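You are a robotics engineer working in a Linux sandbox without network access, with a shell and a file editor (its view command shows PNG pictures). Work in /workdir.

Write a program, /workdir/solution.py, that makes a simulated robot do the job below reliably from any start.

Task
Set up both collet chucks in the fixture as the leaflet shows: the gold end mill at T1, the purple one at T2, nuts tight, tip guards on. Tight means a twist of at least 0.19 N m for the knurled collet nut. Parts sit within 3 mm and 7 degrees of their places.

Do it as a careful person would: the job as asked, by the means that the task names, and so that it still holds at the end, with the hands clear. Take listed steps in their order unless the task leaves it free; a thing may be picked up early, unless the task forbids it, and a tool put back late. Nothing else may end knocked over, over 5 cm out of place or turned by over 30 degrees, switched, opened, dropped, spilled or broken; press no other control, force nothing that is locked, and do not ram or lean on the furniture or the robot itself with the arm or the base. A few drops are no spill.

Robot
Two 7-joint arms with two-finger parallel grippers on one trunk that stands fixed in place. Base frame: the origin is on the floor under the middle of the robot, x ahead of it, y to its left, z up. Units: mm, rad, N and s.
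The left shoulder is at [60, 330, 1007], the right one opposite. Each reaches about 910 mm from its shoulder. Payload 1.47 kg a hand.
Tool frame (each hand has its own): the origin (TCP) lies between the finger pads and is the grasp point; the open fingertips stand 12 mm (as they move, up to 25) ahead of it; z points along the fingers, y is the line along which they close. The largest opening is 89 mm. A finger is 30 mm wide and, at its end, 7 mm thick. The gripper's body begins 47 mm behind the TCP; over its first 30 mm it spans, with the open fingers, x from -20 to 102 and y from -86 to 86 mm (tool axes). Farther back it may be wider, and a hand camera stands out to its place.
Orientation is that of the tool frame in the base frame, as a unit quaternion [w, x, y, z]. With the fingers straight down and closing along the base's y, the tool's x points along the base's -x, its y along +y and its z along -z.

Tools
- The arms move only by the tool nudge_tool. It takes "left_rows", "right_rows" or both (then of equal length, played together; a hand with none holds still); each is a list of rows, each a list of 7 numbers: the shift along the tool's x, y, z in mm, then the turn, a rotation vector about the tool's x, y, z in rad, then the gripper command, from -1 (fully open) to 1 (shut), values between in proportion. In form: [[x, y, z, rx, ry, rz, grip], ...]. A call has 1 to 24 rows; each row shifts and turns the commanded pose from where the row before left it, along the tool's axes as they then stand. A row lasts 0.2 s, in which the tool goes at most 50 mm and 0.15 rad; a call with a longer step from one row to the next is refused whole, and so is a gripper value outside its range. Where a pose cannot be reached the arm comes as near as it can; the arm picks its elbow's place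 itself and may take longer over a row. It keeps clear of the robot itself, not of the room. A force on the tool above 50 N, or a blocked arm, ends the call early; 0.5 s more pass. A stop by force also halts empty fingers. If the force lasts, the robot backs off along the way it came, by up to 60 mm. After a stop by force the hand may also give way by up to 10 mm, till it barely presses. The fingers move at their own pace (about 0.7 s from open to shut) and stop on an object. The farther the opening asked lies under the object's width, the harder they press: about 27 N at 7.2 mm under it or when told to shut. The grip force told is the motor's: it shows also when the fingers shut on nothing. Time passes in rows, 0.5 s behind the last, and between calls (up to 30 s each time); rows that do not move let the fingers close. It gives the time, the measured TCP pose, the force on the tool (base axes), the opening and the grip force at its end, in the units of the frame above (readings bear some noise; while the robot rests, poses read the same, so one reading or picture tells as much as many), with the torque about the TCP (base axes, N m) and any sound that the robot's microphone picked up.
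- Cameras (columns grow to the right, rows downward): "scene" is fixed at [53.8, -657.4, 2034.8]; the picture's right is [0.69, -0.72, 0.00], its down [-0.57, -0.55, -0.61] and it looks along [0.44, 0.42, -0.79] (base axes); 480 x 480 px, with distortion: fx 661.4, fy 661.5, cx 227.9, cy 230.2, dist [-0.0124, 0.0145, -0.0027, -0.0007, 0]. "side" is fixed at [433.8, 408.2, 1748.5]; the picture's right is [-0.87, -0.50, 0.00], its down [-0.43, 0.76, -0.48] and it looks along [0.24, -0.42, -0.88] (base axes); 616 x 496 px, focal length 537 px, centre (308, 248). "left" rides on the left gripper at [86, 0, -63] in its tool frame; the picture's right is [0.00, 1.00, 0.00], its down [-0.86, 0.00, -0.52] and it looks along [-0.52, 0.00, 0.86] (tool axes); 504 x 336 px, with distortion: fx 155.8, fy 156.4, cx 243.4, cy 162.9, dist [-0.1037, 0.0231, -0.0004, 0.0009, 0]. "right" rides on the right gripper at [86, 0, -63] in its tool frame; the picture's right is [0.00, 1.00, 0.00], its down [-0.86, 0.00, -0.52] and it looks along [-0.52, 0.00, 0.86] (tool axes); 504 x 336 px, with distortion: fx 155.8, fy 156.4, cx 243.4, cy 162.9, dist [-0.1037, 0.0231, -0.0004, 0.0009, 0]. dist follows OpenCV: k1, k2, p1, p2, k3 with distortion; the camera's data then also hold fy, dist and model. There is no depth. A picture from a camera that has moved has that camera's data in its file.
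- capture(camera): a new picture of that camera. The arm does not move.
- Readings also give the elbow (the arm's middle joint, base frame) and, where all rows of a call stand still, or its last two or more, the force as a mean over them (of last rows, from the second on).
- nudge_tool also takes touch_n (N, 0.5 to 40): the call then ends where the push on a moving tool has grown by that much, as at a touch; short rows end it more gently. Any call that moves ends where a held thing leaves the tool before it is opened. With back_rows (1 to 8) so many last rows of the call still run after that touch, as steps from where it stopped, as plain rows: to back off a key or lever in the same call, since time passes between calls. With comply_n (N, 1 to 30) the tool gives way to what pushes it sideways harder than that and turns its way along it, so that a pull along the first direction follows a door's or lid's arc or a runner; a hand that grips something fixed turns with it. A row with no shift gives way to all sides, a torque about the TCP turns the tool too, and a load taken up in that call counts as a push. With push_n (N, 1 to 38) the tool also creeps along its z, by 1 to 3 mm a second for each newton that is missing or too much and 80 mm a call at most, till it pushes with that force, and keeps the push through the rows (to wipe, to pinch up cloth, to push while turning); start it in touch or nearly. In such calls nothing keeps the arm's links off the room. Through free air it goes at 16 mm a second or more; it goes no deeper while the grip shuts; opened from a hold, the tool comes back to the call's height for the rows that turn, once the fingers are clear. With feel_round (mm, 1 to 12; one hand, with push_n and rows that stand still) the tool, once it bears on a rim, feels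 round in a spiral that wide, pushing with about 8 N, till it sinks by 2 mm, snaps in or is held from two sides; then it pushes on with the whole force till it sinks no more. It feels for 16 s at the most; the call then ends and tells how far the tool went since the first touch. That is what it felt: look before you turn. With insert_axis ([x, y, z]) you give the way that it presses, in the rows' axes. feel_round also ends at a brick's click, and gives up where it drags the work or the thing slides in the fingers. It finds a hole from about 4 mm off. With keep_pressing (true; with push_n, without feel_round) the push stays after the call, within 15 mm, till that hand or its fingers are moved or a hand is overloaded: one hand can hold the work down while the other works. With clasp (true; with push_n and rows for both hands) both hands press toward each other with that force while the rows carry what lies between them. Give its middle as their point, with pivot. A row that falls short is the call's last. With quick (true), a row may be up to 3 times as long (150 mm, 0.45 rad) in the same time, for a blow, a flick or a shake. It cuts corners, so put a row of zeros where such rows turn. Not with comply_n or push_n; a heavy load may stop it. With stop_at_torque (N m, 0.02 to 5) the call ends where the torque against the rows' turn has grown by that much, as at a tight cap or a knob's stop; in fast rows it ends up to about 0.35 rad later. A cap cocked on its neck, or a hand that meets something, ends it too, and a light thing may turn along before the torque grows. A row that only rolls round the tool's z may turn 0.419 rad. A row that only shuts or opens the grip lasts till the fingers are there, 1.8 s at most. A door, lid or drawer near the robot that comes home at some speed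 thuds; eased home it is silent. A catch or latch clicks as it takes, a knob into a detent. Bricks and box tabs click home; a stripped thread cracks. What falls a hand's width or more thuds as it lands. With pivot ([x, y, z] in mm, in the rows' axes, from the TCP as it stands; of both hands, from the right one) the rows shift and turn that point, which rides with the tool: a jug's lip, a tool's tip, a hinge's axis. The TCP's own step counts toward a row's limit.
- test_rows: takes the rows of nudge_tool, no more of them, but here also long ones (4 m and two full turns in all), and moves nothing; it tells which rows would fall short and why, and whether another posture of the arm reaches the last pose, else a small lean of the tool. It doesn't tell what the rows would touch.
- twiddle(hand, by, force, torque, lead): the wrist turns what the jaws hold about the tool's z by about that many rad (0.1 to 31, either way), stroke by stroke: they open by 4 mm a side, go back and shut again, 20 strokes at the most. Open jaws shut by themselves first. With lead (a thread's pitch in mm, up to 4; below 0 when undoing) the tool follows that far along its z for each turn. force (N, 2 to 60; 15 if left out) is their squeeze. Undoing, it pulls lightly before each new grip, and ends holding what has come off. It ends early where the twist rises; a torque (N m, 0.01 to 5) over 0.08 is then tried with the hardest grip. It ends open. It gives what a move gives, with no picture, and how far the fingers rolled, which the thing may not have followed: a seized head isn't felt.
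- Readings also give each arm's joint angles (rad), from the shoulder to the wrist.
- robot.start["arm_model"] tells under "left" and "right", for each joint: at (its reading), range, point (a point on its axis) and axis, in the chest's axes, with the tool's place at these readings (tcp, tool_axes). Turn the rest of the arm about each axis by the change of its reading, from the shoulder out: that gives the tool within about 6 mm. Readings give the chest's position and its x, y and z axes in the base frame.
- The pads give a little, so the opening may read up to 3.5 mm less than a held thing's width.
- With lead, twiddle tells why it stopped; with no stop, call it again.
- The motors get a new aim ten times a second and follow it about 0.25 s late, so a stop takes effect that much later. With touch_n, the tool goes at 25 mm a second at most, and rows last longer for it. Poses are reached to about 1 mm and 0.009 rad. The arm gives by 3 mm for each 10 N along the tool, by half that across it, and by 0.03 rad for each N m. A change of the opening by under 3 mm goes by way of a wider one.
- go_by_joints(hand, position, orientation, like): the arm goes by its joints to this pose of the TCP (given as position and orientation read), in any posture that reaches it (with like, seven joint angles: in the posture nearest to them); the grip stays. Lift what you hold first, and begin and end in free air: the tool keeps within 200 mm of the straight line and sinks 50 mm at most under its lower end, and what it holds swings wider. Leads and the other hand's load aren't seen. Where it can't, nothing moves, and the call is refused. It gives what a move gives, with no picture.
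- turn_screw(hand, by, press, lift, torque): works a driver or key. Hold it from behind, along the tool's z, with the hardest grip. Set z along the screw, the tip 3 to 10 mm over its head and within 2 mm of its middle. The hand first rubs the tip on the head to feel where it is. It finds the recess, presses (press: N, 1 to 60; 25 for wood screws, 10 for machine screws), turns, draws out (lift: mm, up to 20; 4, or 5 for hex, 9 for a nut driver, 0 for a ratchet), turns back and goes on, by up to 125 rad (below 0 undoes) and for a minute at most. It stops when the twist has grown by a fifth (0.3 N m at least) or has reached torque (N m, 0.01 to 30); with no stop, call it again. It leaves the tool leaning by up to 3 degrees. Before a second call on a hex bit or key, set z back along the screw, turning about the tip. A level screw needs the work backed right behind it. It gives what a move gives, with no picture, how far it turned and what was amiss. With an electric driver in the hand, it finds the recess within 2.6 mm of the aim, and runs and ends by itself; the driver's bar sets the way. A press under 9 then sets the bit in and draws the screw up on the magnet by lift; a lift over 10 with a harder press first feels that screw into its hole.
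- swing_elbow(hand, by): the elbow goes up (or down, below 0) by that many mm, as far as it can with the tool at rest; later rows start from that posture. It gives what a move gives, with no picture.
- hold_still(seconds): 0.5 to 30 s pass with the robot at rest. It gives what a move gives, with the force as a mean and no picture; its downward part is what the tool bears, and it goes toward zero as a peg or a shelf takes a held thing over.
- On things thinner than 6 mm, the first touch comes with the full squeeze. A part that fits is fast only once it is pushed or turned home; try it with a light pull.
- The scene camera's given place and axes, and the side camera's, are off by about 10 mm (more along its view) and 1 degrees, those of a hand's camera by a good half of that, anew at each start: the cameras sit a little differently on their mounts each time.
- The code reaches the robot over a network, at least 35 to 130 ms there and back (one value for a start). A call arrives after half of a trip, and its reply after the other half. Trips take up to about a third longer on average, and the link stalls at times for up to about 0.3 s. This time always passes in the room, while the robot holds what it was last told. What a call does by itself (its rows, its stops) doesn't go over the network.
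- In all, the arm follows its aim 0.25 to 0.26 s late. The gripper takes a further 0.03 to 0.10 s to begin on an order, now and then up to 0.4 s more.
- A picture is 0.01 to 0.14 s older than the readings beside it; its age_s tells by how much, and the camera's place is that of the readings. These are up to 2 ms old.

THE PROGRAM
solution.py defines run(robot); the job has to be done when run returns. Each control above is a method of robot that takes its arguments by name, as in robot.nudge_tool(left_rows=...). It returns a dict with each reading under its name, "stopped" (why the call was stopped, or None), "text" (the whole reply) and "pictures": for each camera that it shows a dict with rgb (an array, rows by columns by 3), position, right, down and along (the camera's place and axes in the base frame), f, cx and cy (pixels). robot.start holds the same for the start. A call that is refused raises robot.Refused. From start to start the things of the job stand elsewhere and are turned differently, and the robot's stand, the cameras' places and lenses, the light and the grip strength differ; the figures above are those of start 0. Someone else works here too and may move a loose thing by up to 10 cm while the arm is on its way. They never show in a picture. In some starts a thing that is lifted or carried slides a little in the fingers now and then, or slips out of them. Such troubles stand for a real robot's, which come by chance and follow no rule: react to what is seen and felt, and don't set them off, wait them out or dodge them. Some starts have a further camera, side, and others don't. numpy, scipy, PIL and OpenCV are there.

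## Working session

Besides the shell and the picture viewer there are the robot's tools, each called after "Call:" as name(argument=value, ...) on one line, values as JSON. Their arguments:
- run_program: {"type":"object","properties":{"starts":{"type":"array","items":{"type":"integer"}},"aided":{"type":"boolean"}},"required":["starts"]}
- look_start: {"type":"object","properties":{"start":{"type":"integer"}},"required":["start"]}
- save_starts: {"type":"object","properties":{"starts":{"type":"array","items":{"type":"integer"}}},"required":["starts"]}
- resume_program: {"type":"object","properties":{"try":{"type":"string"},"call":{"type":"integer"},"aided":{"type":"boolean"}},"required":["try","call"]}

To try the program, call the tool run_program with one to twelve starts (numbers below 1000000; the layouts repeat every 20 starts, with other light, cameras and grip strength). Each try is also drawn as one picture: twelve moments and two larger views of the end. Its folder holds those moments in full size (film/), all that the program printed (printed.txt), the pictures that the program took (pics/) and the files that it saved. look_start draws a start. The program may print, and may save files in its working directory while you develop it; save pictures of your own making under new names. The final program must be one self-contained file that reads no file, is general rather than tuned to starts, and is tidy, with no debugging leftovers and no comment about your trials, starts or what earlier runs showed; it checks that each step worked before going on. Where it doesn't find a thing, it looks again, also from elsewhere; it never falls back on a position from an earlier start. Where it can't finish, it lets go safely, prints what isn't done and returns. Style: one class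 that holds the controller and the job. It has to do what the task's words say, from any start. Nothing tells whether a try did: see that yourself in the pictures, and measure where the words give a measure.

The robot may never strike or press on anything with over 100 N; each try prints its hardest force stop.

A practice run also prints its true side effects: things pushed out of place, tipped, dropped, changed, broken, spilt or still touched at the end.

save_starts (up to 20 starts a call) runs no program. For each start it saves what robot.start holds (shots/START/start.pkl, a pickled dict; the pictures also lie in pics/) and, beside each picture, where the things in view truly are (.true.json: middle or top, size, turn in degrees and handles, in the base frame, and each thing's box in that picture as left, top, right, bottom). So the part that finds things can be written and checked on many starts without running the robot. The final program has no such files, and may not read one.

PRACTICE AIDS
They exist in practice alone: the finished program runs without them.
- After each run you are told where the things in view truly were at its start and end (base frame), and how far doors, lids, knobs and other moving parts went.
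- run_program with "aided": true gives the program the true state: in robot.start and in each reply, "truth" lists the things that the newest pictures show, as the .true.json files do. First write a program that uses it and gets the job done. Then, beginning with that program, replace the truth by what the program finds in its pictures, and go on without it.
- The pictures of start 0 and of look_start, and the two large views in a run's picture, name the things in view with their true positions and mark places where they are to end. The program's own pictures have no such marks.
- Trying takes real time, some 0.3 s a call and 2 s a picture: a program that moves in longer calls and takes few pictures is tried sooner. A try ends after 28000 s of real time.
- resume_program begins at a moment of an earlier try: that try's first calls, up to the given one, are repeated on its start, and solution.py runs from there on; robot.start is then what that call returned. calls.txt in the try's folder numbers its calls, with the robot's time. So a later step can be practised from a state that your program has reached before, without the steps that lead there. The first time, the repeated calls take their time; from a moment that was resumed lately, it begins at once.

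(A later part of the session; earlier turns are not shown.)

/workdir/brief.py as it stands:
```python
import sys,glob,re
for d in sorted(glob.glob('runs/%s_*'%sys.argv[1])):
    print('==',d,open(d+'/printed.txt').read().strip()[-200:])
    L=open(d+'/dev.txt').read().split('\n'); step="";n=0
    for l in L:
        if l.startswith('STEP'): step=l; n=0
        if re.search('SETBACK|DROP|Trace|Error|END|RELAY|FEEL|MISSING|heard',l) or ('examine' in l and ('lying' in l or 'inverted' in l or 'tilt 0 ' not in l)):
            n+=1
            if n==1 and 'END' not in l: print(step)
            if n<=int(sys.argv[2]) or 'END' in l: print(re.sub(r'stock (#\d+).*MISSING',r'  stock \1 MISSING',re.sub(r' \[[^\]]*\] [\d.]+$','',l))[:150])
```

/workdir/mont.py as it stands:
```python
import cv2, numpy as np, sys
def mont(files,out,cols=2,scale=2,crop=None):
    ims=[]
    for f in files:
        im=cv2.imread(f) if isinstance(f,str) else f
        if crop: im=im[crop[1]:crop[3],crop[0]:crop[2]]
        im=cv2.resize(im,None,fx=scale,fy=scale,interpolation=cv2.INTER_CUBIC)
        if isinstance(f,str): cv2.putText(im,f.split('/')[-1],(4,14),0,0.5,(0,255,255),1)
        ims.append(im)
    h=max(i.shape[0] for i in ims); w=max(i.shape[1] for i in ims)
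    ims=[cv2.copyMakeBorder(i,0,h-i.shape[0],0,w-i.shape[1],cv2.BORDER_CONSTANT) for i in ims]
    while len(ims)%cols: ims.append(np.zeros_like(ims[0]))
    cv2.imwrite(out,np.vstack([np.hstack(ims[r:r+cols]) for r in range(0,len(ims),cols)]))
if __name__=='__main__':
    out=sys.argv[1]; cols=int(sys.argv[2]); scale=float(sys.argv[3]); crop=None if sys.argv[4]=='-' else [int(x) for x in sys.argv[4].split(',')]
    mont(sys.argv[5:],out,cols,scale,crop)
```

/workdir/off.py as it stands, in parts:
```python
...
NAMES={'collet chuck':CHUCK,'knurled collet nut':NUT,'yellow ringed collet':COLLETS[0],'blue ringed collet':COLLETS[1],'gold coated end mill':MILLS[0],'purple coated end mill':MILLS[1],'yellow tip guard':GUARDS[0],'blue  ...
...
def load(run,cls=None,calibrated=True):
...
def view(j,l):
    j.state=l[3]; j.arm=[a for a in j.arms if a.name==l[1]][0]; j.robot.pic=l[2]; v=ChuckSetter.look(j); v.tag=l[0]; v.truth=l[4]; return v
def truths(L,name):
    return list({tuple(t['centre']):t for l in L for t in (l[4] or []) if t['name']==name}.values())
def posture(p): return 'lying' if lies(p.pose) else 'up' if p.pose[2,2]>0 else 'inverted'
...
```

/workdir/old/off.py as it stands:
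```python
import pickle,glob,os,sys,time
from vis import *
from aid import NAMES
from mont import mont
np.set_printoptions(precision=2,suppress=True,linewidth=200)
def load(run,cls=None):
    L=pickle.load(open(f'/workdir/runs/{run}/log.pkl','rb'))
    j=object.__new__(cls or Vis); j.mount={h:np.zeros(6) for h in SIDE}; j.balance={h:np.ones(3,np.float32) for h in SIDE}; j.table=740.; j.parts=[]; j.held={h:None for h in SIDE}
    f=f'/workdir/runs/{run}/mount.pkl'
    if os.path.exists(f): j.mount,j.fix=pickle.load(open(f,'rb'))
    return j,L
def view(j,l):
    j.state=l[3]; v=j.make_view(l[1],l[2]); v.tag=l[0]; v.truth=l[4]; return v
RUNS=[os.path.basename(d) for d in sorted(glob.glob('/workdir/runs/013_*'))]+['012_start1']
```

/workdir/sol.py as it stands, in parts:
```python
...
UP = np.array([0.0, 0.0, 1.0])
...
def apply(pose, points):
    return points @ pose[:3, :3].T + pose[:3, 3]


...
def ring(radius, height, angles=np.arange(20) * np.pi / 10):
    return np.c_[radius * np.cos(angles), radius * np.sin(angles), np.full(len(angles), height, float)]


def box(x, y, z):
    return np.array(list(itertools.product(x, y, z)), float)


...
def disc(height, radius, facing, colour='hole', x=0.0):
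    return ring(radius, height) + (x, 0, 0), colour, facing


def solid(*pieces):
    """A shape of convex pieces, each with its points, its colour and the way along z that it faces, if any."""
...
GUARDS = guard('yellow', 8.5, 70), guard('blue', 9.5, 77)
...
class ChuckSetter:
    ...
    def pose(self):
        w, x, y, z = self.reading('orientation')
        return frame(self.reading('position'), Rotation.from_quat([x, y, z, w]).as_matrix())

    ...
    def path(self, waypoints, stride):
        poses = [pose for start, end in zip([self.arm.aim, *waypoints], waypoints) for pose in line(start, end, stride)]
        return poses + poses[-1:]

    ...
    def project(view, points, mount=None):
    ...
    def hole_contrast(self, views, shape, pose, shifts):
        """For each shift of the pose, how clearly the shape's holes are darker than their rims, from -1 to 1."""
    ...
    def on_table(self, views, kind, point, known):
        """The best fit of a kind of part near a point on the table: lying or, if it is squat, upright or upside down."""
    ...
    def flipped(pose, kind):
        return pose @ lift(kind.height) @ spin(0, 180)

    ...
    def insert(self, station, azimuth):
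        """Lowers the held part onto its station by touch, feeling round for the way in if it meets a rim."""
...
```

```bash
cd /workdir && python brief.py 026 14
```

```text
== runs/026_start3 Not done: T2 blue tip guard
STEP fit bc 1 t 235.4 call 156
    ['heard: thud']
  DROP blue collet foot [ 628.1 -146.   897.5] call 171
  SETBACK practice drop t 253.3 call 172
  SETBACK the blue collet is not on its station t 260.1 call 179
STEP fit n 1 t 365.8 call 260
  DROP nut foot [ 602.2 -125.9  758.8] call 278
  SETBACK practice drop t 391.9 call 279
  SETBACK the nut is not on its station t 399.3 call 286
STEP fit n 0 t 599.5 call 387
  DROP nut foot [583.6 144.5 757.6] call 403
  SETBACK practice drop t 619.2 call 404
  SETBACK the nut is not on its station t 626.7 call 411
STEP fit ytg 0 t 827.2 call 516
  DROP yellow tip guard foot [604.2 -77.7 757. ] call 532
  SETBACK practice drop t 846.9 call 533
  SETBACK the yellow tip guard is not on its station t 854.5 call 540
STEP fit btg 1 t 902.1 call 579
    ['heard: thud']
  DROP blue tip guard foot [ 603.6 -152.9  945.3] call 594
  SETBACK practice drop t 920.5 call 595
  SETBACK the blue tip guard is not on its station t 927.5 call 602
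  examine #136 up q0.81  err [-0.  -3.5  0.1] tilt 180 yaw -157
    FEEL None ['the right tool went since the first touch: [0.7, 0.5, -0.1]']
  SETBACK the blue tip guard did not go in t 983.8 call 634
  SETBACK the blue tip guard is not on its station t 999.4 call 644
  examine #147 up q0.80  no truth
    FEEL None ['the right tool went since the first touch: [0.8, 0.4, 0.0]']
  SETBACK the blue tip guard did not go in t 1058.0 call 676
  SETBACK the blue tip guard is not on its station t 1074.2 call 686
  examine #158 up q0.82  err [-0.8 -1.8  0.1] tilt 180 yaw -154
    FEEL None ['the right tool went since the first touch: [0.3, 0.0, -0.5]']
END t 1606.3 calls 995 pics 233 cpu 53
== runs/026_start5 Not done: T2 blue tip guard
STEP fit yc 0 t 226.1 call 136
  DROP yellow collet foot [ 620.2 -101.4  757.6] call 152
  SETBACK practice drop t 246.6 call 153
  SETBACK the yellow collet is not on its station t 254.1 call 160
  examine #43 lying q0.44  err [-0.2  0.1 -1.1] tilt 90 yaw 17 hd 108
STEP fit bc 1 t 322.1 call 204
  DROP blue collet foot [ 605.1 -151.8  784.3] call 218
  SETBACK practice drop t 342.7 call 219
  SETBACK the blue collet is not on its station t 350.1 call 226
  examine #61 lying q0.44  err [-0.7  0.3 -1.1] tilt 90 yaw 35 hd -58
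STEP fit gem 0 t 414.7 call 270
    ['heard: thud']
  DROP gold end mill foot [ 690.2 -174.2  837.1] call 280
  SETBACK practice drop t 426.8 call 281
  SETBACK the gold end mill is not on its station t 433.6 call 288
  examine #77 lying q0.52  err [-0.8  0.6 -0.6] tilt 90 yaw 46 hd 137
STEP fit n 1 t 532.0 call 354
  DROP nut foot [ 606.5 -152.5  838.4] call 373
  SETBACK practice drop t 561.4 call 374
  SETBACK the nut is not on its station t 568.9 call 381
  examine #100 inverted q0.67 [0.7, 0.59] err [-1.2  0.2 -0.6] tilt 180 yaw -78
  plan [ 602.8 -208.8  750.4] right cost 13.0 az -37->-37 tilt 55->55 roll -0 RELAY call 400
  examine #105 lying q0.77 [0.58, 0.71] err [-0.   0.5 -1.1] tilt 90 yaw -178 hd -98
  SETBACK the fingers missed the nut t 630.6 call 428
STEP fit n 0 t 844.4 call 530
  examine #123 lying q0.79 [0.59, 0.75] err [-0.1  1.3 -1.1] tilt 90 yaw -177 hd -97
  DROP nut foot [590.8 -34.  851.4] call 545
  SETBACK practice drop t 867.2 call 546
  SETBACK the nut is not on its station t 874.6 call 553
  examine #134 inverted q0.65 [0.75, 0.57] err [-0.6  0.5 -0.6] tilt 180 yaw -37
  plan [585.4 -38.5 750.4] right cost 13.0 az -21->-21 tilt 55->55 roll 0 RELAY call 572
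  examine #139 lying q0.77 [0.7, 0.55] err [-0.7  1.2 -1.1] tilt 90 yaw -158 hd 107
STEP fit ytg 0 t 1122.4 call 678
  DROP yellow tip guard foot [ 593.9 -190.1  757.2] call 694
  SETBACK practice drop t 1142.1 call 695
  SETBACK the yellow tip guard is not on its station t 1150.3 call 702
  examine #159 lying q0.81  err [-0.5 -0.8 -0.1] tilt 90 yaw 165 hd 77
    FEEL stopped in row 2 (right hand): it sank and bears again, or is held from two sides; the commanded pos ['the right tool went since the first to
STEP fit btg 1 t 1219.1 call 747
    ['heard: thud']
  DROP blue tip guard foot [ 650.2 -138.6  943.9] call 762
  SETBACK practice drop t 1239.2 call 763
  SETBACK the blue tip guard is not on its station t 1246.3 call 770
  examine #177 up q0.82  err [ 0.3  0.6 -0.1] tilt 180 yaw -131
    FEEL None ['the right tool went since the first touch: [0.6, 0.1, -0.1]']
  SETBACK the blue tip guard did not go in t 1313.3 call 802
  SETBACK the blue tip guard is not on its station t 1336.2 call 814
  examine #188 up q0.84  no truth
  SETBACK there is no way to grasp the blue tip guard t 1358.2 call 830
  examine #194 up q0.83  no truth
  SETBACK there is no way to grasp the blue tip guard t 1383.9 call 848
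  examine #200 up q0.83  no truth
  SETBACK the arm fell short t 1417.1 call 874
END t 1564.5 calls 986 pics 238 cpu 76
== runs/026_start6 Not done: T2 purple end mill, T2 nut, T2 nut tight, T2 blue tip guard
STEP fit bc 1 t 264.8 call 162
  DROP blue collet foot [ 673.  -333.   757.4] call 176
  SETBACK practice drop t 283.0 call 177
  SETBACK the blue collet is not on its station t 290.6 call 184
STEP fit gem 0 t 343.4 call 222
  DROP gold end mill foot [622.6 -76.1 787.2] call 232
  SETBACK practice drop t 357.0 call 233
  SETBACK the gold end mill is not on its station t 364.4 call 240
  examine #66 lying q0.47  err [-1.5 -0.6 -0.6] tilt 90 yaw -174 hd -84
STEP fit pem 1 t 440.4 call 286
  DROP purple end mill foot [ 605.  -152.5  773. ] call 296
  SETBACK practice drop t 455.1 call 297
  SETBACK the purple end mill is not on its station t 462.8 call 304
  examine #82 lying q-0.29  err [-26.6 470.5 -30.6] tilt 0 yaw -163 hd 74
  SETBACK the purple end mill is no longer where it was t 486.7 call 320
  examine #88 lying q0.09  err [ 276.1 -509.7  -30.6] tilt 0 yaw -163 hd -175
  SETBACK the purple end mill is no longer where it was t 513.3 call 336
  examine #94 lying q-0.25  err [-64.8 180.9 -30.6] tilt 0 yaw -163 hd 180
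  SETBACK the purple end mill is no longer where it was t 540.0 call 352
  examine #100 lying q-0.29  err [-39.5 469.6 -30.6] tilt 0 yaw -163 hd 133
  SETBACK the purple end mill is no longer where it was t 566.7 call 370
  examine #106 lying q-0.29  err [-34.5 470.1 -30.6] tilt 0 yaw -163 hd 114
  SETBACK the purple end mill is no longer where it was t 593.7 call 388
  stock #110 MISSING ['purple end mill']
STEP fit n 0 t 706.3 call 464
  DROP nut foot [612.   58.9 835.5] call 481
  SETBACK practice drop t 731.9 call 482
  SETBACK the nut is not on its station t 739.4 call 489
STEP fit ytg 0 t 947.9 call 593
  DROP yellow tip guard foot [610.3 -51.6 757.2] call 609
  SETBACK practice drop t 969.4 call 610
  SETBACK the yellow tip guard is not on its station t 977.0 call 617
END t 1034.0 calls 658 pics 170 cpu 75
== runs/026_start7 
STEP fit yc 0 t 208.0 call 130
  DROP yellow collet foot [612.3 -50.  756.9] call 146
  SETBACK practice drop t 228.4 call 147
  SETBACK the yellow collet is not on its station t 236.0 call 154
  examine #43 lying q0.41  err [-0.  -0.5 -1.1] tilt 90 yaw -2 hd 91
STEP fit bc 1 t 301.6 call 198
  DROP blue collet foot [ 604.4 -153.7  867.9] call 213
  SETBACK practice drop t 321.0 call 214
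  SETBACK the blue collet is not on its station t 328.1 call 221
  examine #61 lying q0.44  err [-0.6 -0.5 -1.1] tilt 90 yaw 50 hd -42
STEP fit pem 1 t 422.7 call 286
    FEEL stopped in row 2 (right hand): it sank and bears again, or is held from two sides; the commanded pos ['the right tool went since the first to
STEP fit n 1 t 460.1 call 307
    ['heard: thud']
  DROP nut foot [ 603.5 -152.9  919. ] call 326
  SETBACK practice drop t 489.6 call 327
  SETBACK the nut is not on its station t 496.8 call 334
  examine #89 inverted q0.65 [0.72, 0.57] err [-1.4 -0.6 -0.6] tilt 180 yaw -21
  plan [ 582.6 -140.6  750.4] right cost 13.0 az -30->-30 tilt 55->55 roll 0 RELAY call 353
  examine #94 lying q0.79 [0.71, 0.63] err [-0.7  0.8 -1.1] tilt 90 yaw 10 hd 93
STEP fit ytg 0 t 935.4 call 554
  DROP yellow tip guard foot [ 606.7 -225.5  757.7] call 570
  SETBACK practice drop t 955.8 call 571
  SETBACK the yellow tip guard is not on its station t 964.0 call 578
END t 1056.5 calls 644 pics 135 cpu 32
```

```bash
cd /workdir && cat off.py sheet.py && grep -n "stock" runs/026_start6/dev.txt | sed -n 3,6p | cut -c1-700; sed -n '/STEP fit btg/,$p' runs/026_start5/dev.txt | cut -c1-220 | grep -v stock | head -60
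```

```text
import pickle,glob,os,sys,time,importlib
from sol import *
import sol
from mont import mont
np.set_printoptions(precision=2,suppress=True,linewidth=200)
NAMES={'collet chuck':CHUCK,'knurled collet nut':NUT,'yellow ringed collet':COLLETS[0],'blue ringed collet':COLLETS[1],'gold coated end mill':MILLS[0],'purple coated end mill':MILLS[1],'yellow tip guard':GUARDS[0],'blue tip guard':GUARDS[1]}
class Fake:
    start={'chest position':[0,0,1007.],'arm_model':{'left':{'point':[[60,330,0]]},'right':{'point':[[60,-330,0]]}}}
    Refused=KeyError
    def capture(s,camera): return {'pictures':{camera:s.pic}}
def load(run,cls=None,calibrated=True):
    L=pickle.load(open(f'/workdir/runs/{run}/log.pkl','rb')); j=(cls or ChuckSetter)(Fake())
    f=f'/workdir/runs/{run}/mount.pkl'
    if calibrated and os.path.exists(f):
        m,fx=pickle.load(open(f,'rb'))
        for a in j.arms:
            a.mount=m[a.name]; x=fx[a.name]; a.fixture=x if np.ndim(x)==2 else frame(x[:3]-84*UP)@spin(x[3])
        j.furniture=[Record(kind=FIXTURE,pose=j.arms[0].fixture)]
    return j,L
def view(j,l):
    j.state=l[3]; j.arm=[a for a in j.arms if a.name==l[1]][0]; j.robot.pic=l[2]; v=ChuckSetter.look(j); v.tag=l[0]; v.truth=l[4]; return v
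def truths(L,name):
    return list({tuple(t['centre']):t for l in L for t in (l[4] or []) if t['name']==name}.values())
def posture(p): return 'lying' if lies(p.pose) else 'up' if p.pose[2,2]>0 else 'inverted'
def stock_errors(j,L):
    o=[]
    for t in j.furniture[1:]:
        n='collet chuck leaflet' if t.kind is LEAFLET else t.kind.name; u=truths(L,n)[-1]
        o.append('%s %.0f/%.0f'%(t.kind.name[:5],np.hypot(*(t.pose[:3,3]-u['centre'])[:2]),wrap(2*(heading(t.pose[:3,0])-u['yaw']))/2))
    for p in j.loose:
        n=[k for k,v in NAMES.items() if v is p.kind][0]; e=min([np.linalg.norm(j.middle(p)-u['centre']) for u in truths(L,n)] or [999])
        o.append('%s%s %.1f q%.2f'%(''.join(w[0] for w in p.kind.name.split()),'' if posture(p)=='up' else '!'+posture(p),e,p.quality))
    return ' '.join(o)+(' MISSING %s'%[k.name for k in j.missing()] if j.missing() else '')
RUNS=[os.path.basename(d) for d in sorted(glob.glob('/workdir/runs/013_*'))]+['012_start1']
import sys,pickle,cv2,numpy as np
from mont import mont
def sheet(run,sel=None,out='v/a.png',cols=3,scale=1.2,crop=None):
    L=pickle.load(open(f'runs/{run}/log.pkl','rb')); ims=[]
    for i,l in enumerate(L):
        if sel is not None and i not in sel: continue
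        im=l[2]['rgb'][...,::-1].copy()
        if crop: im=im[crop[1]:crop[3],crop[0]:crop[2]]
        im=cv2.resize(im,None,fx=scale,fy=scale,interpolation=cv2.INTER_CUBIC)
        cv2.putText(im,f'{i} {l[0]} {l[1]}',(4,14),0,0.5,(0,255,255),1); ims.append(im)
    mont(ims,out,cols,1)
if __name__=='__main__':
    L=pickle.load(open(f'runs/{sys.argv[1]}/log.pkl','rb')); print([(i,l[0],l[1]) for i,l in enumerate(L)])
    sheet(sys.argv[1],eval(sys.argv[2]),cols=int(sys.argv[3]),scale=float(sys.argv[4]),crop=eval(sys.argv[5]) if len(sys.argv)>5 else None)
75:stock #64 leafl 2/-0 chuck 2/-1 end m 1/-1 pem 1.5 q0.51 n 1.1 q0.62 n 1.6 q0.63 btg 1.0 q0.64 ytg 1.6 q0.75 gem!lying 0.9 q0.51
98:stock #80 leafl 3/-0 chuck 3/-1 end m 1/-1 n 1.2 q0.63 n 2.3 q0.63 btg 1.4 q0.64 ytg 2.1 q0.70 pem!lying 472.2 q0.29
101:stock #86 leafl 4/-0 chuck 3/-1 end m 0/-1 n 0.8 q0.69 n 1.2 q0.57 btg 0.6 q0.69 ytg 0.3 q0.77 pem!lying 580.4 q0.64
104:stock #92 leafl 6/-0 chuck 2/-2 end m 2/-0 n 2.4 q0.62 n 1.4 q0.65 btg 0.5 q0.67 ytg 0.9 q0.77 pem!lying 194.5 q0.29
STEP fit btg 1 t 1219.1 call 747
  examine #166 up q0.75  err [ 0.   1.7 -0.1] tilt 0 yaw 73
  plan [ 526.  -324.3  751.9] right cost 0.0 az 1->18 tilt 24->24 roll 0  call 752
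  refine #166 q0.79 a315 err [ 0.   0.2 -0.1] tilt 0 yaw 73
  refine #167 q0.79 a426 err [ 0.   0.4 -0.1] tilt 0 yaw 73
  refine #168 q0.74 a714 err [ 0.8  0.4 -0.1] tilt 0 yaw 73
    ['heard: thud']
  DROP blue tip guard foot [ 650.2 -138.6  943.9] call 762
  SETBACK practice drop t 1239.2 call 763 [ 0.5  0.2 -0.2  1.9  0.1  0.6 -0.1] 0.2
  release foot [ 650.2 -138.9  944.2] gap 0.2
  inspect #171 btg q 0.41 0.41 0.49 0.00 off None seat err [  37.  -197.8  160.9] tilt 180 yaw -131
  SETBACK the blue tip guard is not on its station t 1246.3 call 770 [ 0.6  0.3 -0.2  1.9  0.   0.5  0. ] 88.7
  examine #177 up q0.82  err [ 0.3  0.6 -0.1] tilt 180 yaw -131
  plan [686.3  84.6 751.9] right cost 12.7 az 3->18 tilt 24->24 roll 0  call 789
  refine #177 q0.71 a132 err [-0.2  0.9 -0.1] tilt 180 yaw -131
  refine #178 q0.83 a251 err [-0.9  0.9 -0.1] tilt 180 yaw -131
  refine #179 q0.74 a709 err [-0.4  0.6 -0.1] tilt 180 yaw -131
  touch over end [ 1.4  1.3 29.4] stopped in row 14 (right hand) F [ 0.   0.3 -0.8] gap 19.0 call 801
    FEEL None ['the right tool went since the first touch: [0.6, 0.1, -0.1]']
  SETBACK the blue tip guard did not go in t 1313.3 call 802 [-0.   0.5  0.4  1.5 -0.3  0.7  0.2] 19.0
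    miss [-10.4  -0.1   1.8   1.1  -0.8  -2. ] rows 14 call 803 [ 26.  50.  15.  72. -34.  43.  52.] []
  touch over end [ 2.7 -0.5  3.7] None F [ 0.5 -0.8  3.1] gap 19.0 call 806
  release foot [688.6  83.5 739.1] gap 19.0
  inspect #182 btg q 0.38 0.41 0.42 0.00 off None seat no truth
  SETBACK the blue tip guard is not on its station t 1336.2 call 814 [ 0.   0.3  0.5  1.9 -0.3  0.6  0.2] 89.1
  examine #188 up q0.84  no truth
  SETBACK there is no way to grasp the blue tip guard t 1358.2 call 830 [ 0.4  0.5  0.1  2.  -0.3  0.2  0.3] 88.9
  examine #194 up q0.83  no truth
  SETBACK there is no way to grasp the blue tip guard t 1383.9 call 848 [ 0.4  0.5  0.1  2.1 -0.2  0.2  0.2] 88.9
  examine #200 up q0.83  no truth
  plan [690.4  82.9 751.9] left cost 16.0 az -21->-34 tilt 42->42 roll -0  call 867
  refine #200 q0.65 a236 no truth
  refine #201 q0.73 a225 no truth
    miss [ 5.5  0.4 -3.3  0.8  0.7 -0.2] rows 18 call 873 [ 25.  42.  -5. 113.  -8. -17.  10.] []
    miss [ 5.   0.6 -3.   0.9  0.6  0.5] rows 3 call 874 [ 25.  43.  -6. 113.  -8. -18.  10.] []
  SETBACK the arm fell short t 1417.1 call 874 [ 0.4  0.7 -0.1  2.  -0.1 -0.3  0.2] 40.2
    miss [-7.4 -2.5  7.4 -1.6 -1.  -0.9] rows 6 call 875 [ 20.  33.  -0. 115. -11. -10.  10.] []
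  examine #208 up q0.82  no truth
  SETBACK there is no way to grasp the blue tip guard t 1444.3 call 893 [ 0.4  0.5  0.1  2.1 -0.2  0.2  0.2] 88.7
  examine #214 up q0.83  no truth
  SETBACK there is no way to grasp the blue tip guard t 1469.0 call 911 [ 0.4  0.5  0.1  2.1 -0.2  0.2  0.2] 88.7
  examine #220 up q0.84  no truth
  SETBACK there is no way to grasp the blue tip guard t 1491.5 call 929 [ 0.4  0.5  0.1  2.1 -0.2  0.2  0.2] 88.7
  examine #226 up q0.82  no truth
  SETBACK there is no way to grasp the blue tip guard t 1515.1 call 947 [ 0.4  0.5  0.1  2.  -0.2  0.2  0.2] 88.7
  examine #232 up q0.85  no truth
  plan [690.9  83.4 751.9] left cost 15.9 az -21->-34 tilt 42->42 roll -0  call 966
  refine #232 q0.66 a230 no truth
  refine #233 q0.79 a218 no truth
  SETBACK stopped in row 9 (left hand): the force on the tool changed by as much as was asked; the commanded pose now lies on the row's line, as far along as the tool got t 1545.8 call 972 [ 0.4  0.6 -0.1  2.  -0.2 -0.2 
END t 1564.5 calls 986 pics 238 cpu 76
```

```bash
cd /workdir && python sheet.py 026_start6 "76,77,78,79" 2 1.5
```

```text
[(0, 'run get_bearings ', 'left'), (1, 'run get_bearings ', 'right'), (2, 'run get_bearings calibrate ', 'right'), (3, 'run get_bearings calibrate ', 'right'), (4, 'run get_bearings calibrate ', 'right'), (5, 'run get_bearings calibrate ', 'right'), (6, 'run get_bearings calibrate ', 'right'), (7, 'run get_bearings calibrate ', 'left'), (8, 'run get_bearings calibrate ', 'left'), (9, 'run get_bearings calibrate ', 'left'), (10, 'run get_bearings calibrate ', 'left'), (11, 'run get_bearings calibrate ', 'left'), (12, 'run survey ', 'left'), (13, 'run survey ', 'left'), (14, 'run survey ', 'right'), (15, 'run survey ', 'right'), (16, 'fetch pick refine c', 'left'), (17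, 'fetch pick refine c', 'left'), (18, 'fetch pick refine c', 'left'), (19, 'inspect look_round look_from c', 'left'), (20, 'inspect look_round look_from c', 'left'), (21, 'inspect look_round look_from ', 'right'), (22, 'inspect look_round look_from ', 'right'), (23, 'fetch pick refine c', 'left'), (24, 'fetch pick refine c', 'left'), (25, 'fetch pick refine c', 'left'), (26, 'inspect look_round look_from c', 'left'), (27, 'inspect look_round look_from c', 'left'), (28, 'inspect look_round look_from ', 'left'), (29, 'inspect look_round look_from ', 'left'), (30, 'examine look_round look_from yc', 'right'), (31, 'examine look_round look_from yc', 'right'), (32, 'fetch pick refine yc', 'right'), (33, 'fetch pick refine yc', 'right'), (34, 'fetch pick refine yc', 'right'), (35, 'inspect look_round look_from yc', 'right'), (36, 'inspect look_round look_from yc', 'right'), (37, 'examine look_round look_from bc', 'right'), (38, 'examine look_round look_from bc', 'right'), (39, 'fetch pick refine bc', 'right'), (40, 'fetch pick refine bc', 'right'), (41, 'fetch pick refine bc', 'right'), (42, 'inspect look_round look_from bc', 'right'), (43, 'inspect look_round look_from bc', 'right'), (44, 'run persist survey bc', 'right'), (45, 'run persist survey bc', 'right'), (46, 'run persist survey bc', 'left'), (47, 'run persist survey bc', 'left'), (48, 'examine look_round look_from bc', 'right'), (49, 'examine look_round look_from bc', 'right'), (50, 'fetch pick refine bc', 'right'), (51, 'fetch pick refine bc', 'right'), (52, 'fetch pick refine bc', 'right'), (53, 'inspect look_round look_from bc', 'right'), (54, 'inspect look_round look_from bc', 'right'), (55, 'fetch pick refine gem', 'right'), (56, 'fetch pick refine gem', 'right'), (57, 'fetch pick refine gem', 'right'), (58, 'inspect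 look_round look_from gem', 'right'), (59, 'inspect look_round look_from gem', 'right'), (60, 'run persist survey gem', 'right'), (61, 'run persist survey gem', 'right'), (62, 'run persist survey gem', 'left'), (63, 'run persist survey gem', 'left'), (64, 'examine look_round look_from gem', 'right'), (65, 'examine look_round look_from gem', 'right'), (66, 'fetch pick refine gem', 'right'), (67, 'fetch pick refine gem', 'right'), (68, 'fetch pick refine gem', 'right'), (69, 'inspect look_round look_from gem', 'right'), (70, 'inspect look_round look_from gem', 'right'), (71, 'fetch pick refine pem', 'right'), (72, 'fetch pick refine pem', 'right'), (73, 'fetch pick refine pem', 'right'), (74, 'inspect look_round look_from pem', 'right'), (75, 'inspect look_round look_from pem', 'right'), (76, 'run persist survey pem', 'right'), (77, 'run persist survey pem', 'right'), (78, 'run persist survey pem', 'left'), (79, 'run persist survey pem', 'left'), (80, 'examine look_round look_from pem', 'left'), (81, 'examine look_round look_from pem', 'left'), (82, 'run persist survey pem', 'left'), (83, 'run persist survey pem', 'left'), (84, 'run persist survey pem', 'right'), (85, 'run persist survey pem', 'right'), (86, 'examine look_round look_from pem', 'right'), (87, 'examine look_round look_from pem', 'right'), (88, 'run persist survey pem', 'right'), (89, 'run persist survey pem', 'right'), (90, 'run persist survey pem', 'left'), (91, 'run persist survey pem', 'left'), (92, 'examine look_round look_from pem', 'left'), (93, 'examine look_round look_from pem', 'left'), (94, 'run persist survey pem', 'left'), (95, 'run persist survey pem', 'left'), (96, 'run persist survey pem', 'right'), (97, 'run persist survey pem', 'right'), (98, 'examine look_round look_from pem', 'left'), (99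, 'examine look_round look_from pem', 'left'), (100, 'run persist survey pem', 'left'), (101, 'run persist survey pem', 'left'), (102, 'run persist survey pem', 'right'), (103, 'run persist survey pem', 'right'), (104, 'examine look_round look_from pem', 'left'), (105, 'examine look_round look_from pem', 'left'), (106, 'run persist survey pem', 'left'), (107, 'run persist survey pem', 'left'), (108, 'run persist survey pem', 'right'), (109, 'run persist survey pem', 'right'), (110, 'run persist survey pem', 'right'), (111, 'run persist survey pem', 'right'), (112, 'run persist survey pem', 'left'), (113, 'run persist survey pem', 'left'), (114, 'examine look_round look_from pem', 'left'), (115, 'examine look_round look_from pem', 'left'), (116, 'run persist survey pem', 'left'), (117, 'run persist survey pem', 'left'), (118, 'run persist survey pem', 'right'), (119, 'run persist survey pem', 'right'), (120, 'examine look_round look_from pem', 'left'), (121, 'examine look_round look_from pem', 'left'), (122, 'run persist survey pem', 'left'), (123, 'run persist survey pem', 'left'), (124, 'run persist survey pem', 'right'), (125, 'run persist survey pem', 'right'), (126, 'examine look_round look_from pem', 'left'), (127, 'examine look_round look_from pem', 'left'), (128, 'run persist survey pem', 'left'), (129, 'run persist survey pem', 'left'), (130, 'run persist survey pem', 'right'), (131, 'run persist survey pem', 'right'), (132, 'examine look_round look_from n', 'left'), (133, 'examine look_round look_from n', 'left'), (134, 'fetch pick refine n', 'left'), (135, 'fetch pick refine n', 'left'), (136, 'fetch pick refine n', 'left'), (137, 'inspect look_round look_from n', 'left'), (138, 'inspect look_round look_from n', 'left'), (139, 'run persist survey n', 'left'), (140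, 'run persist survey n', 'left'), (141, 'run persist survey n', 'right'), (142, 'run persist survey n', 'right'), (143, 'examine look_round look_from n', 'left'), (144, 'examine look_round look_from n', 'left'), (145, 'fetch pick refine n', 'left'), (146, 'fetch pick refine n', 'left'), (147, 'fetch pick refine n', 'left'), (148, 'inspect look_round look_from n', 'left'), (149, 'inspect look_round look_from n', 'left'), (150, 'inspect look_round look_from ', 'left'), (151, 'inspect look_round look_from ', 'left'), (152, 'examine look_round look_from ytg', 'right'), (153, 'examine look_round look_from ytg', 'right'), (154, 'fetch pick refine ytg', 'right'), (155, 'fetch pick refine ytg', 'right'), (156, 'fetch pick refine ytg', 'right'), (157, 'inspect look_round look_from ytg', 'right'), (158, 'inspect look_round look_from ytg', 'right'), (159, 'run persist survey ytg', 'right'), (160, 'run persist survey ytg', 'right'), (161, 'run persist survey ytg', 'left'), (162, 'run persist survey ytg', 'left'), (163, 'examine look_round look_from ytg', 'right'), (164, 'examine look_round look_from ytg', 'right'), (165, 'fetch pick refine ytg', 'right'), (166, 'fetch pick refine ytg', 'right'), (167, 'fetch pick refine ytg', 'right'), (168, 'inspect look_round look_from ytg', 'right'), (169, 'inspect look_round look_from ytg', 'right')]
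```

```bash
cd /workdir && sed -i "s/; print(\[(i,l\[0\],l\[1\]) for i,l in enumerate(L)\])//" sheet.py && cat sheet.py | tail -3
```

```text
if __name__=='__main__':
    L=pickle.load(open(f'runs/{sys.argv[1]}/log.pkl','rb'))
    sheet(sys.argv[1],eval(sys.argv[2]),cols=int(sys.argv[3]),scale=float(sys.argv[4]),crop=eval(sys.argv[5]) if len(sys.argv)>5 else None)
```

View /workdir/v/a.png

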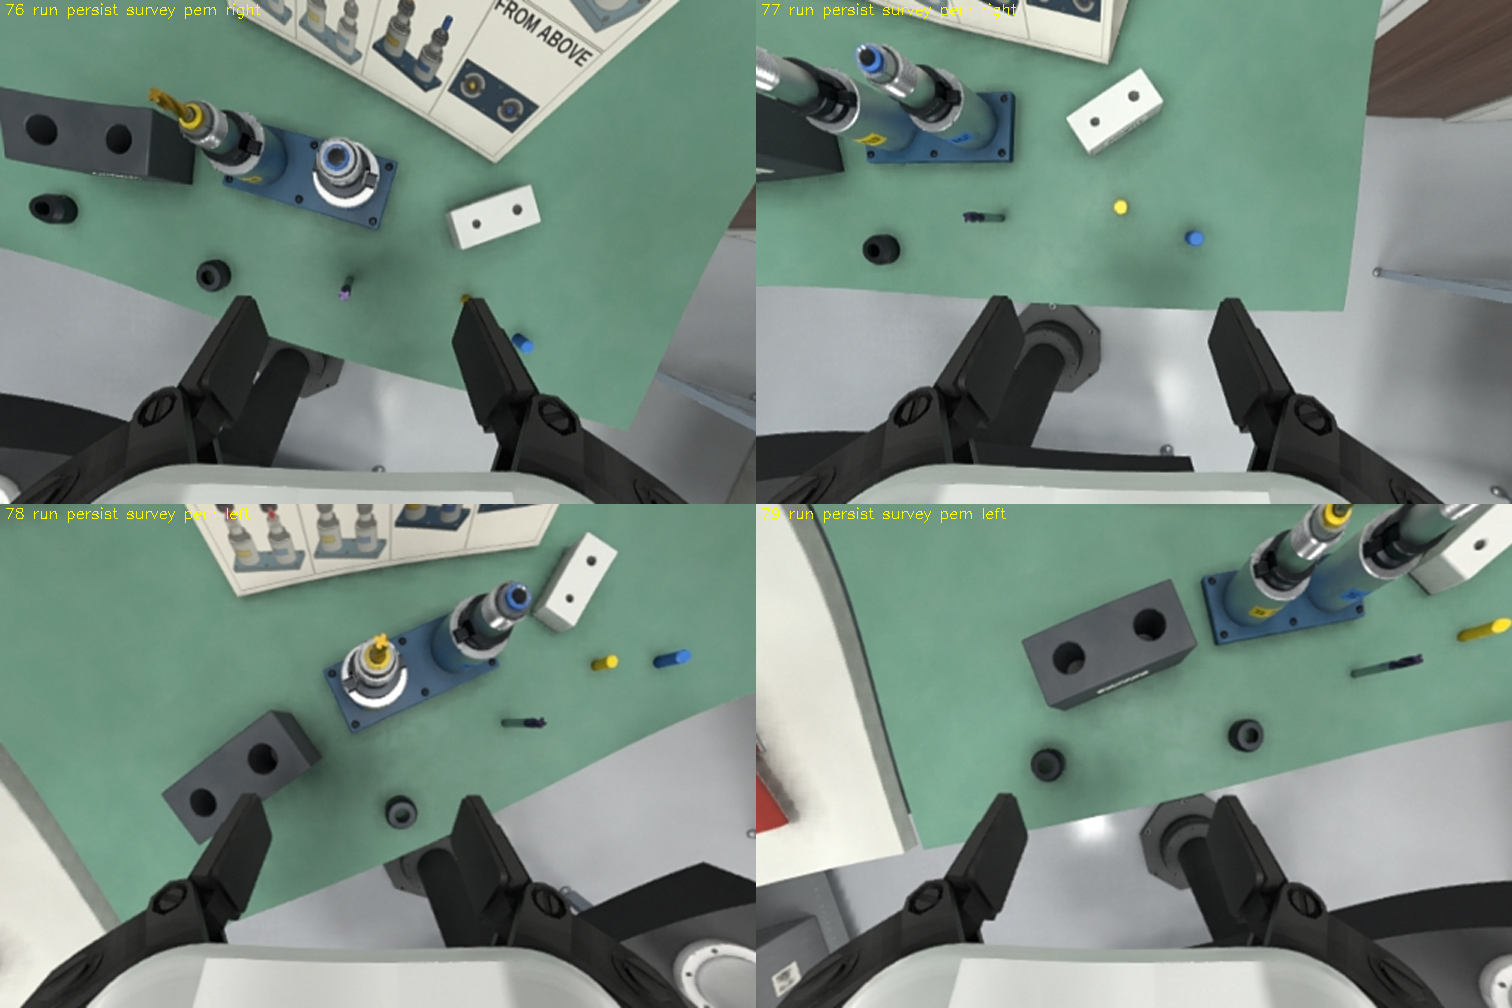

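```bash
cd /workdir && cat > t12.py <<'E'
from off import *
j,L=load('026_start6')
for i in range(76,132):
    t=truths(L[i:i+1],'purple coated end mill')
    if t: print(i,L[i][0][-25:],t[0]['centre'],t[0]['tilt'],end=' | ')
E
python t12.py | cut -c1-2500; python - <<'E'
import sys; sys.path.insert(0,'/workdir')
import os; os.chdir('/workdir')
from sheet import *
L=pickle.load(open('runs/026_start3/log.pkl','rb'))
print([(i,L[i][0][-22:]) for i in range(118,140)])
E
```

```text
76 run persist survey pem [602.0, -147.0, 776.0] 0 | 77 run persist survey pem [602.0, -147.0, 776.0] 0 | 78 run persist survey pem [602.0, -147.0, 776.0] 0 | 79 run persist survey pem [602.0, -147.0, 776.0] 0 | 80  look_round look_from pem [602.0, -147.0, 776.0] 0 | 81  look_round look_from pem [602.0, -147.0, 776.0] 0 | 82 run persist survey pem [602.0, -147.0, 776.0] 0 | 83 run persist survey pem [602.0, -147.0, 776.0] 0 | 84 run persist survey pem [602.0, -147.0, 776.0] 0 | 85 run persist survey pem [602.0, -147.0, 776.0] 0 | 86  look_round look_from pem [602.0, -147.0, 776.0] 0 | 87  look_round look_from pem [602.0, -147.0, 776.0] 0 | 88 run persist survey pem [602.0, -147.0, 776.0] 0 | 89 run persist survey pem [602.0, -147.0, 776.0] 0 | 90 run persist survey pem [602.0, -147.0, 776.0] 0 | 91 run persist survey pem [602.0, -147.0, 776.0] 0 | 92  look_round look_from pem [602.0, -147.0, 776.0] 0 | 93  look_round look_from pem [602.0, -147.0, 776.0] 0 | 94 run persist survey pem [602.0, -147.0, 776.0] 0 | 95 run persist survey pem [602.0, -147.0, 776.0] 0 | 96 run persist survey pem [602.0, -147.0, 776.0] 0 | 97 run persist survey pem [602.0, -147.0, 776.0] 0 | 98  look_round look_from pem [602.0, -147.0, 776.0] 0 | 99  look_round look_from pem [602.0, -147.0, 776.0] 0 | 100 run persist survey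 pem [602.0, -147.0, 776.0] 0 | 101 run persist survey pem [602.0, -147.0, 776.0] 0 | 102 run persist survey pem [602.0, -147.0, 776.0] 0 | 103 run persist survey pem [602.0, -147.0, 776.0] 0 | 104  look_round look_from pem [602.0, -147.0, 776.0] 0 | 105  look_round look_from pem [602.0, -147.0, 776.0] 0 | 106 run persist survey pem [602.0, -147.0, 776.0] 0 | 107 run persist survey pem [602.0, -147.0, 776.0] 0 | 108 run persist survey pem [602.0, -147.0, 776.0] 0 | 109 run persist survey pem [602.0, -147.0, 776.0] 0 | 110 run persist survey pem [602.0, -147.0, 776.0] 0 | 111 run persist survey pem [602.0, -147.0, 776.0] 0 | 112 run persist survey pem [602.0, -147.0, 776.0] 0 | 113 run persist survey pem [602.0, -147.0, 776.0] 0 | 114  look_round look_from pem [602.0, -147.0, 776.0] 0 | 115  look_round look_from pem [602.0, -147.0, 776.0] 0 | 116 run persist survey pem [602.0, -147.0, 776.0] 0 | 117 run persist survey pem [602.0, -147.0, 776.0] 0 | 118 run persist survey pem [602.0, -147.0, 776.0] 0 | 119 run persist survey pem [602.0, -147.0, 776.0] 0 | 120  look_round look_from pem [602.0, -147.0, 776.0] 0 | 121  look_round look_from pem [602.0, -147.0, 776.0] 0 
[(118, 'fetch pick refine ytg'), (119, 'fetch pick refine ytg'), (120, 'fetch pick refine ytg'), (121, 'ok_round look_from ytg'), (122, 'ok_round look_from ytg'), (123, 'ok_round look_from btg'), (124, 'ok_round look_from btg'), (125, 'fetch pick refine btg'), (126, 'fetch pick refine btg'), (127, 'fetch pick refine btg'), (128, 'ok_round look_from btg'), (129, 'ok_round look_from btg'), (130, 'run persist survey btg'), (131, 'run persist survey btg'), (132, 'run persist survey btg'), (133, 'run persist survey btg'), (134, 'ok_round look_from btg'), (135, 'ok_round look_from btg'), (136, 'fetch pick refine btg'),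 (137, 'fetch pick refine btg'), (138, 'fetch pick refine btg'), (139, 'ok_round look_from btg')]
```

```bash
cd /workdir && python - <<'E'
from off import *
ims=[]
for run,idx in (('026_start3',[123,124,134,135,137,138]),('026_start5',[164,165,175,176,178,179])):
    j,L=load(run)
    for i in idx:
        v=view(j,L[i]); t=truths(L[i:i+1],'blue tip guard')
        if not t: continue
        p=j.project(v,np.array([t[0]['centre']]))[0].astype(int)
        im=cv2.copyMakeBorder(L[i][2]['rgb'][...,::-1],30,30,30,30,0)[p[1]:p[1]+60,p[0]:p[0]+60]
        im=cv2.resize(im,None,fx=4,fy=4,interpolation=cv2.INTER_CUBIC); cv2.putText(im,'%d tilt %d'%(i,t[0]['tilt']),(4,14),0,.5,(0,255,255)); ims.append(im)
mont(ims,'v/a.png',6,1)
E
```

```text
(no output)
```

View /workdir/v/a.png

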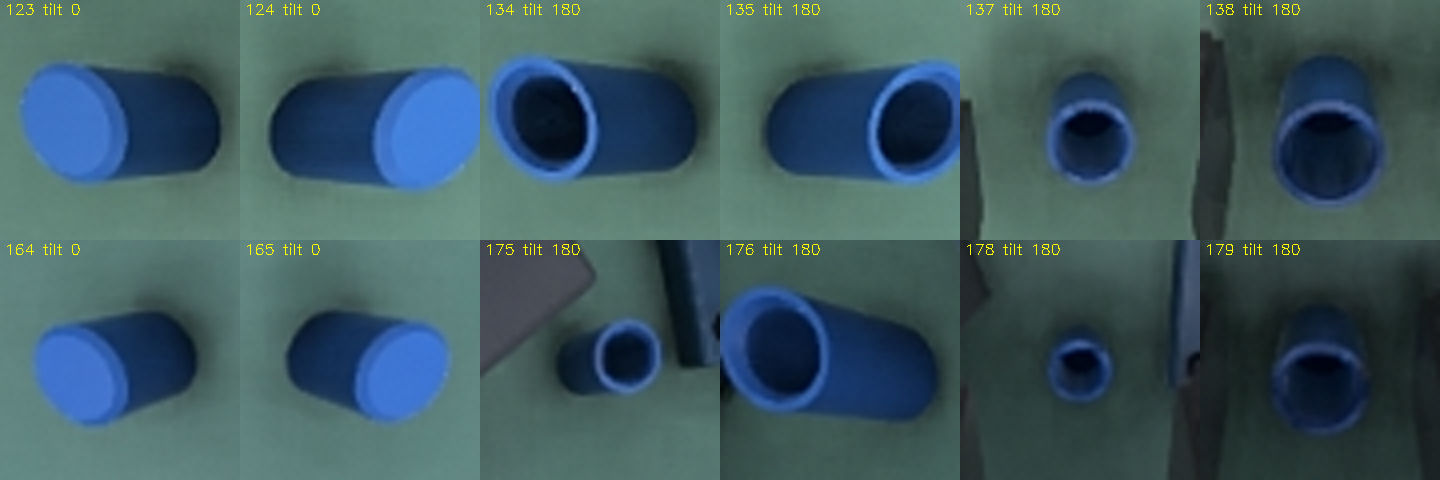

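```bash
cd /workdir && cat > t13.py <<'E'
from off import *
for run in sorted(os.path.basename(d) for d in glob.glob('runs/02[1-9]_*') if os.path.exists(d+'/log.pkl')):
    try: j,L=load(run)
    except Exception as e: continue
    i=0; o=[]
    while i<len(L):
        if 'look_from' in L[i][0] and 'tg' in L[i][0] and 'examine' in L[i][0]:
            n=3 if i+2<len(L) and 'examine look_from' in L[i+2][0] else 2
            kind=GUARDS['btg' in L[i][0]]; name=[k for k,v in NAMES.items() if v is kind][0]
            T=truths(L[i:i+n],name)
            if T:
                t=T[0]; views=[view(j,l) for l in L[i:i+n]]
                f=j.on_table(views,kind,np.array(t['centre']),[])
                shape=solid(disc(0,kind.radius-2,-1)); shifts=box(*[np.arange(-2,2.1,.5)]*3)
                o.append('%s%d n%d t%d %s %.2f/%.2f'%(kind.name[0],i,n,t['tilt'],posture(f),*[j.hole_contrast(views,shape,p,shifts).max() for p in (f.pose,j.flipped(f.pose,kind))]))
            i+=n
        else: i+=1
    print(run,' | '.join(o))
E
OMP_NUM_THREADS=1 python t13.py
```

```text
021_start10 
021_start7 
021_start9 
023_start9 
024_start9 
025_start3 
025_start5 
025_start6 
025_start8 
026_start3 y105 n2 t0 up 0.00/-0.29 | y116 n2 t0 up 0.00/-0.30 | b123 n2 t0 up 0.00/-0.19 | b134 n2 t180 up 0.00/1.00 | b156 n2 t180 up 0.00/1.00 | b167 n2 t180 up 0.00/1.00 | b178 n2 t180 up 0.00/1.00 | b200 n2 t180 up 0.00/1.00 | b222 n2 t180 up 0.00/1.00
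026_start5 y146 n2 t0 up 0.00/-0.41 | y157 n2 t90 lying 1.00/1.00 | b164 n2 t0 up 0.00/-0.20 | b175 n2 t180 up 0.00/1.00
026_start6 y152 n2 t0 up 0.00/-0.33 | y163 n2 t0 up 0.00/-0.23
026_start7 y110 n2 t0 up 0.00/-0.37 | y121 n2 t0 up 0.00/-0.41 | b128 n2 t0 up 0.00/-0.23
```

```bash
cd /workdir && cat > crop.py <<'E'
from off import *
def crops(items,half=30,zoom=4,cols=6):
    ims=[]
    for run,name,idx in items:
        j,L=load(run)
        for i in idx:
            v=view(j,L[i]); t=truths(L[i:i+1],name) or truths(L[i-2:i+3],name)
            if not t: continue
            t=min(t,key=lambda t:np.linalg.norm(j.project(v,np.array([t['centre']]))[0]-(243,150)))
            p=j.project(v,np.array([t['centre']]))[0].astype(int).clip(0,(503,335))
            im=cv2.copyMakeBorder(L[i][2]['rgb'][...,::-1],half,half,half,half,0)[p[1]:p[1]+2*half,p[0]:p[0]+2*half]
            im=cv2.resize(im,None,fx=zoom,fy=zoom,interpolation=cv2.INTER_CUBIC); cv2.putText(im,'%d tilt %d'%(i,t['tilt']),(4,14),0,.5,(0,255,255)); ims.append(im)
    mont(ims,'v/a.png',cols,1)
E
python -c "
from crop import *
crops([('026_start5','yellow tip guard',[157,158,159,160,161])],cols=5)
"; sed -n '/examine #105 lying/,/STEP fit n 0/p' runs/026_start5/dev.txt | cut -c1-200 | head -20
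```

```text
  examine #105 lying q0.77 [0.58, 0.71] err [-0.   0.5 -1.1] tilt 90 yaw -178 hd -98
  plan [ 580.  -214.5  761.9] right cost 5.7 az 262->18 tilt -15->75 roll 0  call 419
  refine #105 q0.58 a1833 err [-0.5 -3.3 -1.1] tilt 90 yaw -178 hd -98
  refine #106 q0.61 a1819 err [ 1.2 -3.6 -1.1] tilt 90 yaw -178 hd -68
  refine #107 q0.51 a3487 err [ 0.2 -6.3 -1.1] tilt 90 yaw -178 hd -82
  SETBACK the fingers missed the nut t 630.6 call 428 [-0.1  0.6  0.3  1.9  0.2  0.8  1.2] 64.0
stock #112 leafl 2/-0 chuck 3/-1 end m 2/-1 n 0.9 q0.68 n!lying 1.7 q0.70 btg 0.9 q0.66 ytg 1.0 q0.76
  examine #114 up q0.80 [0.9, 0.36] err [-0.6  0.2 -0.6] tilt 0 yaw 121
  plan [541.4 285.2 750.4] left cost 4.3 az -5->-34 tilt 36->36 roll 0  call 445
  refine #114 q0.69 a1595 err [-1.1  0.2 -0.6] tilt 0 yaw 121
  refine #115 q0.69 a2025 err [-0.6 -0.3 -0.6] tilt 0 yaw 121
  refine #116 q0.75 a3713 err [-1.1 -0.5 -0.6] tilt 0 yaw 121
    miss [ 4.1 -0.5 -6.2 -0.1  0.2  0.6] rows 29 call 458 [ 25.  49.  13.  72. -19.  24.  11.] []
  touch over end [0.  0.6 7.4] None F [-2.1  2.8  6.6] gap 44.9 call 458
  release foot [ 722.8 -114.5  868.8] gap 44.9
  inspect #119 n q 0.71 0.71 0.71 0.70 off [ 0.8  0.  -0.5] seat err [-1.3 -0.1 -0.6] tilt 0 yaw 92
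STEP tighten  1 t 688.2 call 466
  stroke -79 dz -0.7 stopped in row 21 (right hand): the torque grew by the amoun twist -0.03 F [1.5 1.3 0. ] call 517
 tw0.07 tw0.27 tw0.35
  inspect #121 n q 0.72 0.72 0.71 0.67 off [-0.2  0.  -6.2] seat err [-0.   1.2  4.4] tilt 0 yaw 96
```

View /workdir/v/a.png

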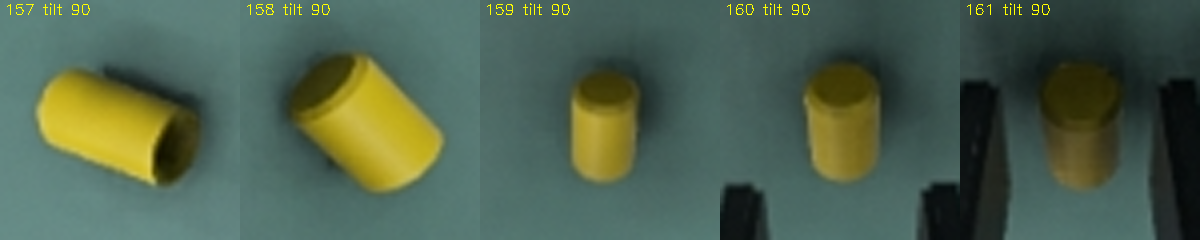

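```bash
cd /workdir && cat > t13.py <<'E'
from off import *
def uneven(j,views,kind,pose):
    face=np.vstack([ring(kind.radius*s,kind.height) for s in (.25,.5,.72)]); shifts=box(*[np.arange(-2,2.1,.5)]*3)
    o=[]
    for v in views:
        d=v.camera[:3,3]-apply(pose,UP*kind.height); c=d@pose[:3,2]/np.linalg.norm(d)
        if c>.25:
            px=j.project(v,(apply(pose,face)+shifts[:,None]).reshape(-1,3)).astype(np.float32).reshape(len(shifts),-1,2)
            b=np.log(cv2.remap(v.rgb.mean(2),px,None,cv2.INTER_LINEAR)+10)
            o.append('%.3f(c%.1f)'%(b.std(1).min(),c))
    return ','.join(o)
for run in sorted(os.path.basename(d) for d in glob.glob('runs/02[6-9]_*') if os.path.exists(d+'/log.pkl')):
    try: j,L=load(run)
    except Exception as e: continue
    i=0; o=[]
    while i<len(L):
        if 'look_from' in L[i][0] and 'tg' in L[i][0] and 'examine' in L[i][0]:
            n=3 if i+2<len(L) and 'examine look_from' in L[i+2][0] else 2
            kind=GUARDS['btg' in L[i][0]]; name=[k for k,v in NAMES.items() if v is kind][0]
            T=truths(L[i:i+n],name)
            if T:
                t=T[0]; views=[view(j,l) for l in L[i:i+n]]
                f=j.on_table(views,kind,np.array(t['centre']),[])
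                print(run,'%s%d n%d t%d %s %s / %s'%(kind.name[0],i,n,t['tilt'],posture(f),*[uneven(j,views,kind,p) for p in (f.pose,j.flipped(f.pose,kind))]))
            i+=n
        else: i+=1
E
OMP_NUM_THREADS=1 python t13.py
```

```text
026_start3 y105 n2 t0 up 0.009(c0.7),0.010(c0.7) / 
026_start3 y116 n2 t0 up 0.008(c0.7),0.008(c0.7) / 
026_start3 b123 n2 t0 up 0.009(c0.7),0.005(c0.7) / 
026_start3 b134 n2 t180 up 0.435(c0.7),0.373(c0.7) / 
026_start3 b156 n2 t180 up 0.419(c0.7),0.363(c0.7) / 
026_start3 b167 n2 t180 up 0.423(c0.7),0.356(c0.7) / 
026_start3 b178 n2 t180 up 0.425(c0.7),0.355(c0.7) / 
026_start3 b200 n2 t180 up 0.403(c0.7),0.356(c0.7) / 
026_start3 b222 n2 t180 up 0.423(c0.7),0.346(c0.7) / 
026_start5 y146 n2 t0 up 0.010(c0.7),0.009(c0.7) / 
026_start5 y157 n2 t90 lying 0.088(c0.5) / 0.216(c0.5)
026_start5 b164 n2 t0 up 0.007(c0.7),0.006(c0.7) / 
026_start5 b175 n2 t180 up 0.387(c0.9),0.316(c0.7) / 
026_start6 y152 n2 t0 up 0.011(c0.7),0.010(c0.7) / 
026_start6 y163 n2 t0 up 0.009(c0.7),0.009(c0.7) / 
026_start7 y110 n2 t0 up 0.009(c0.7),0.010(c0.7) / 
026_start7 y121 n2 t0 up 0.007(c0.8),0.008(c0.7) / 
026_start7 b128 n2 t0 up 0.007(c0.7),0.007(c0.7) / 
```

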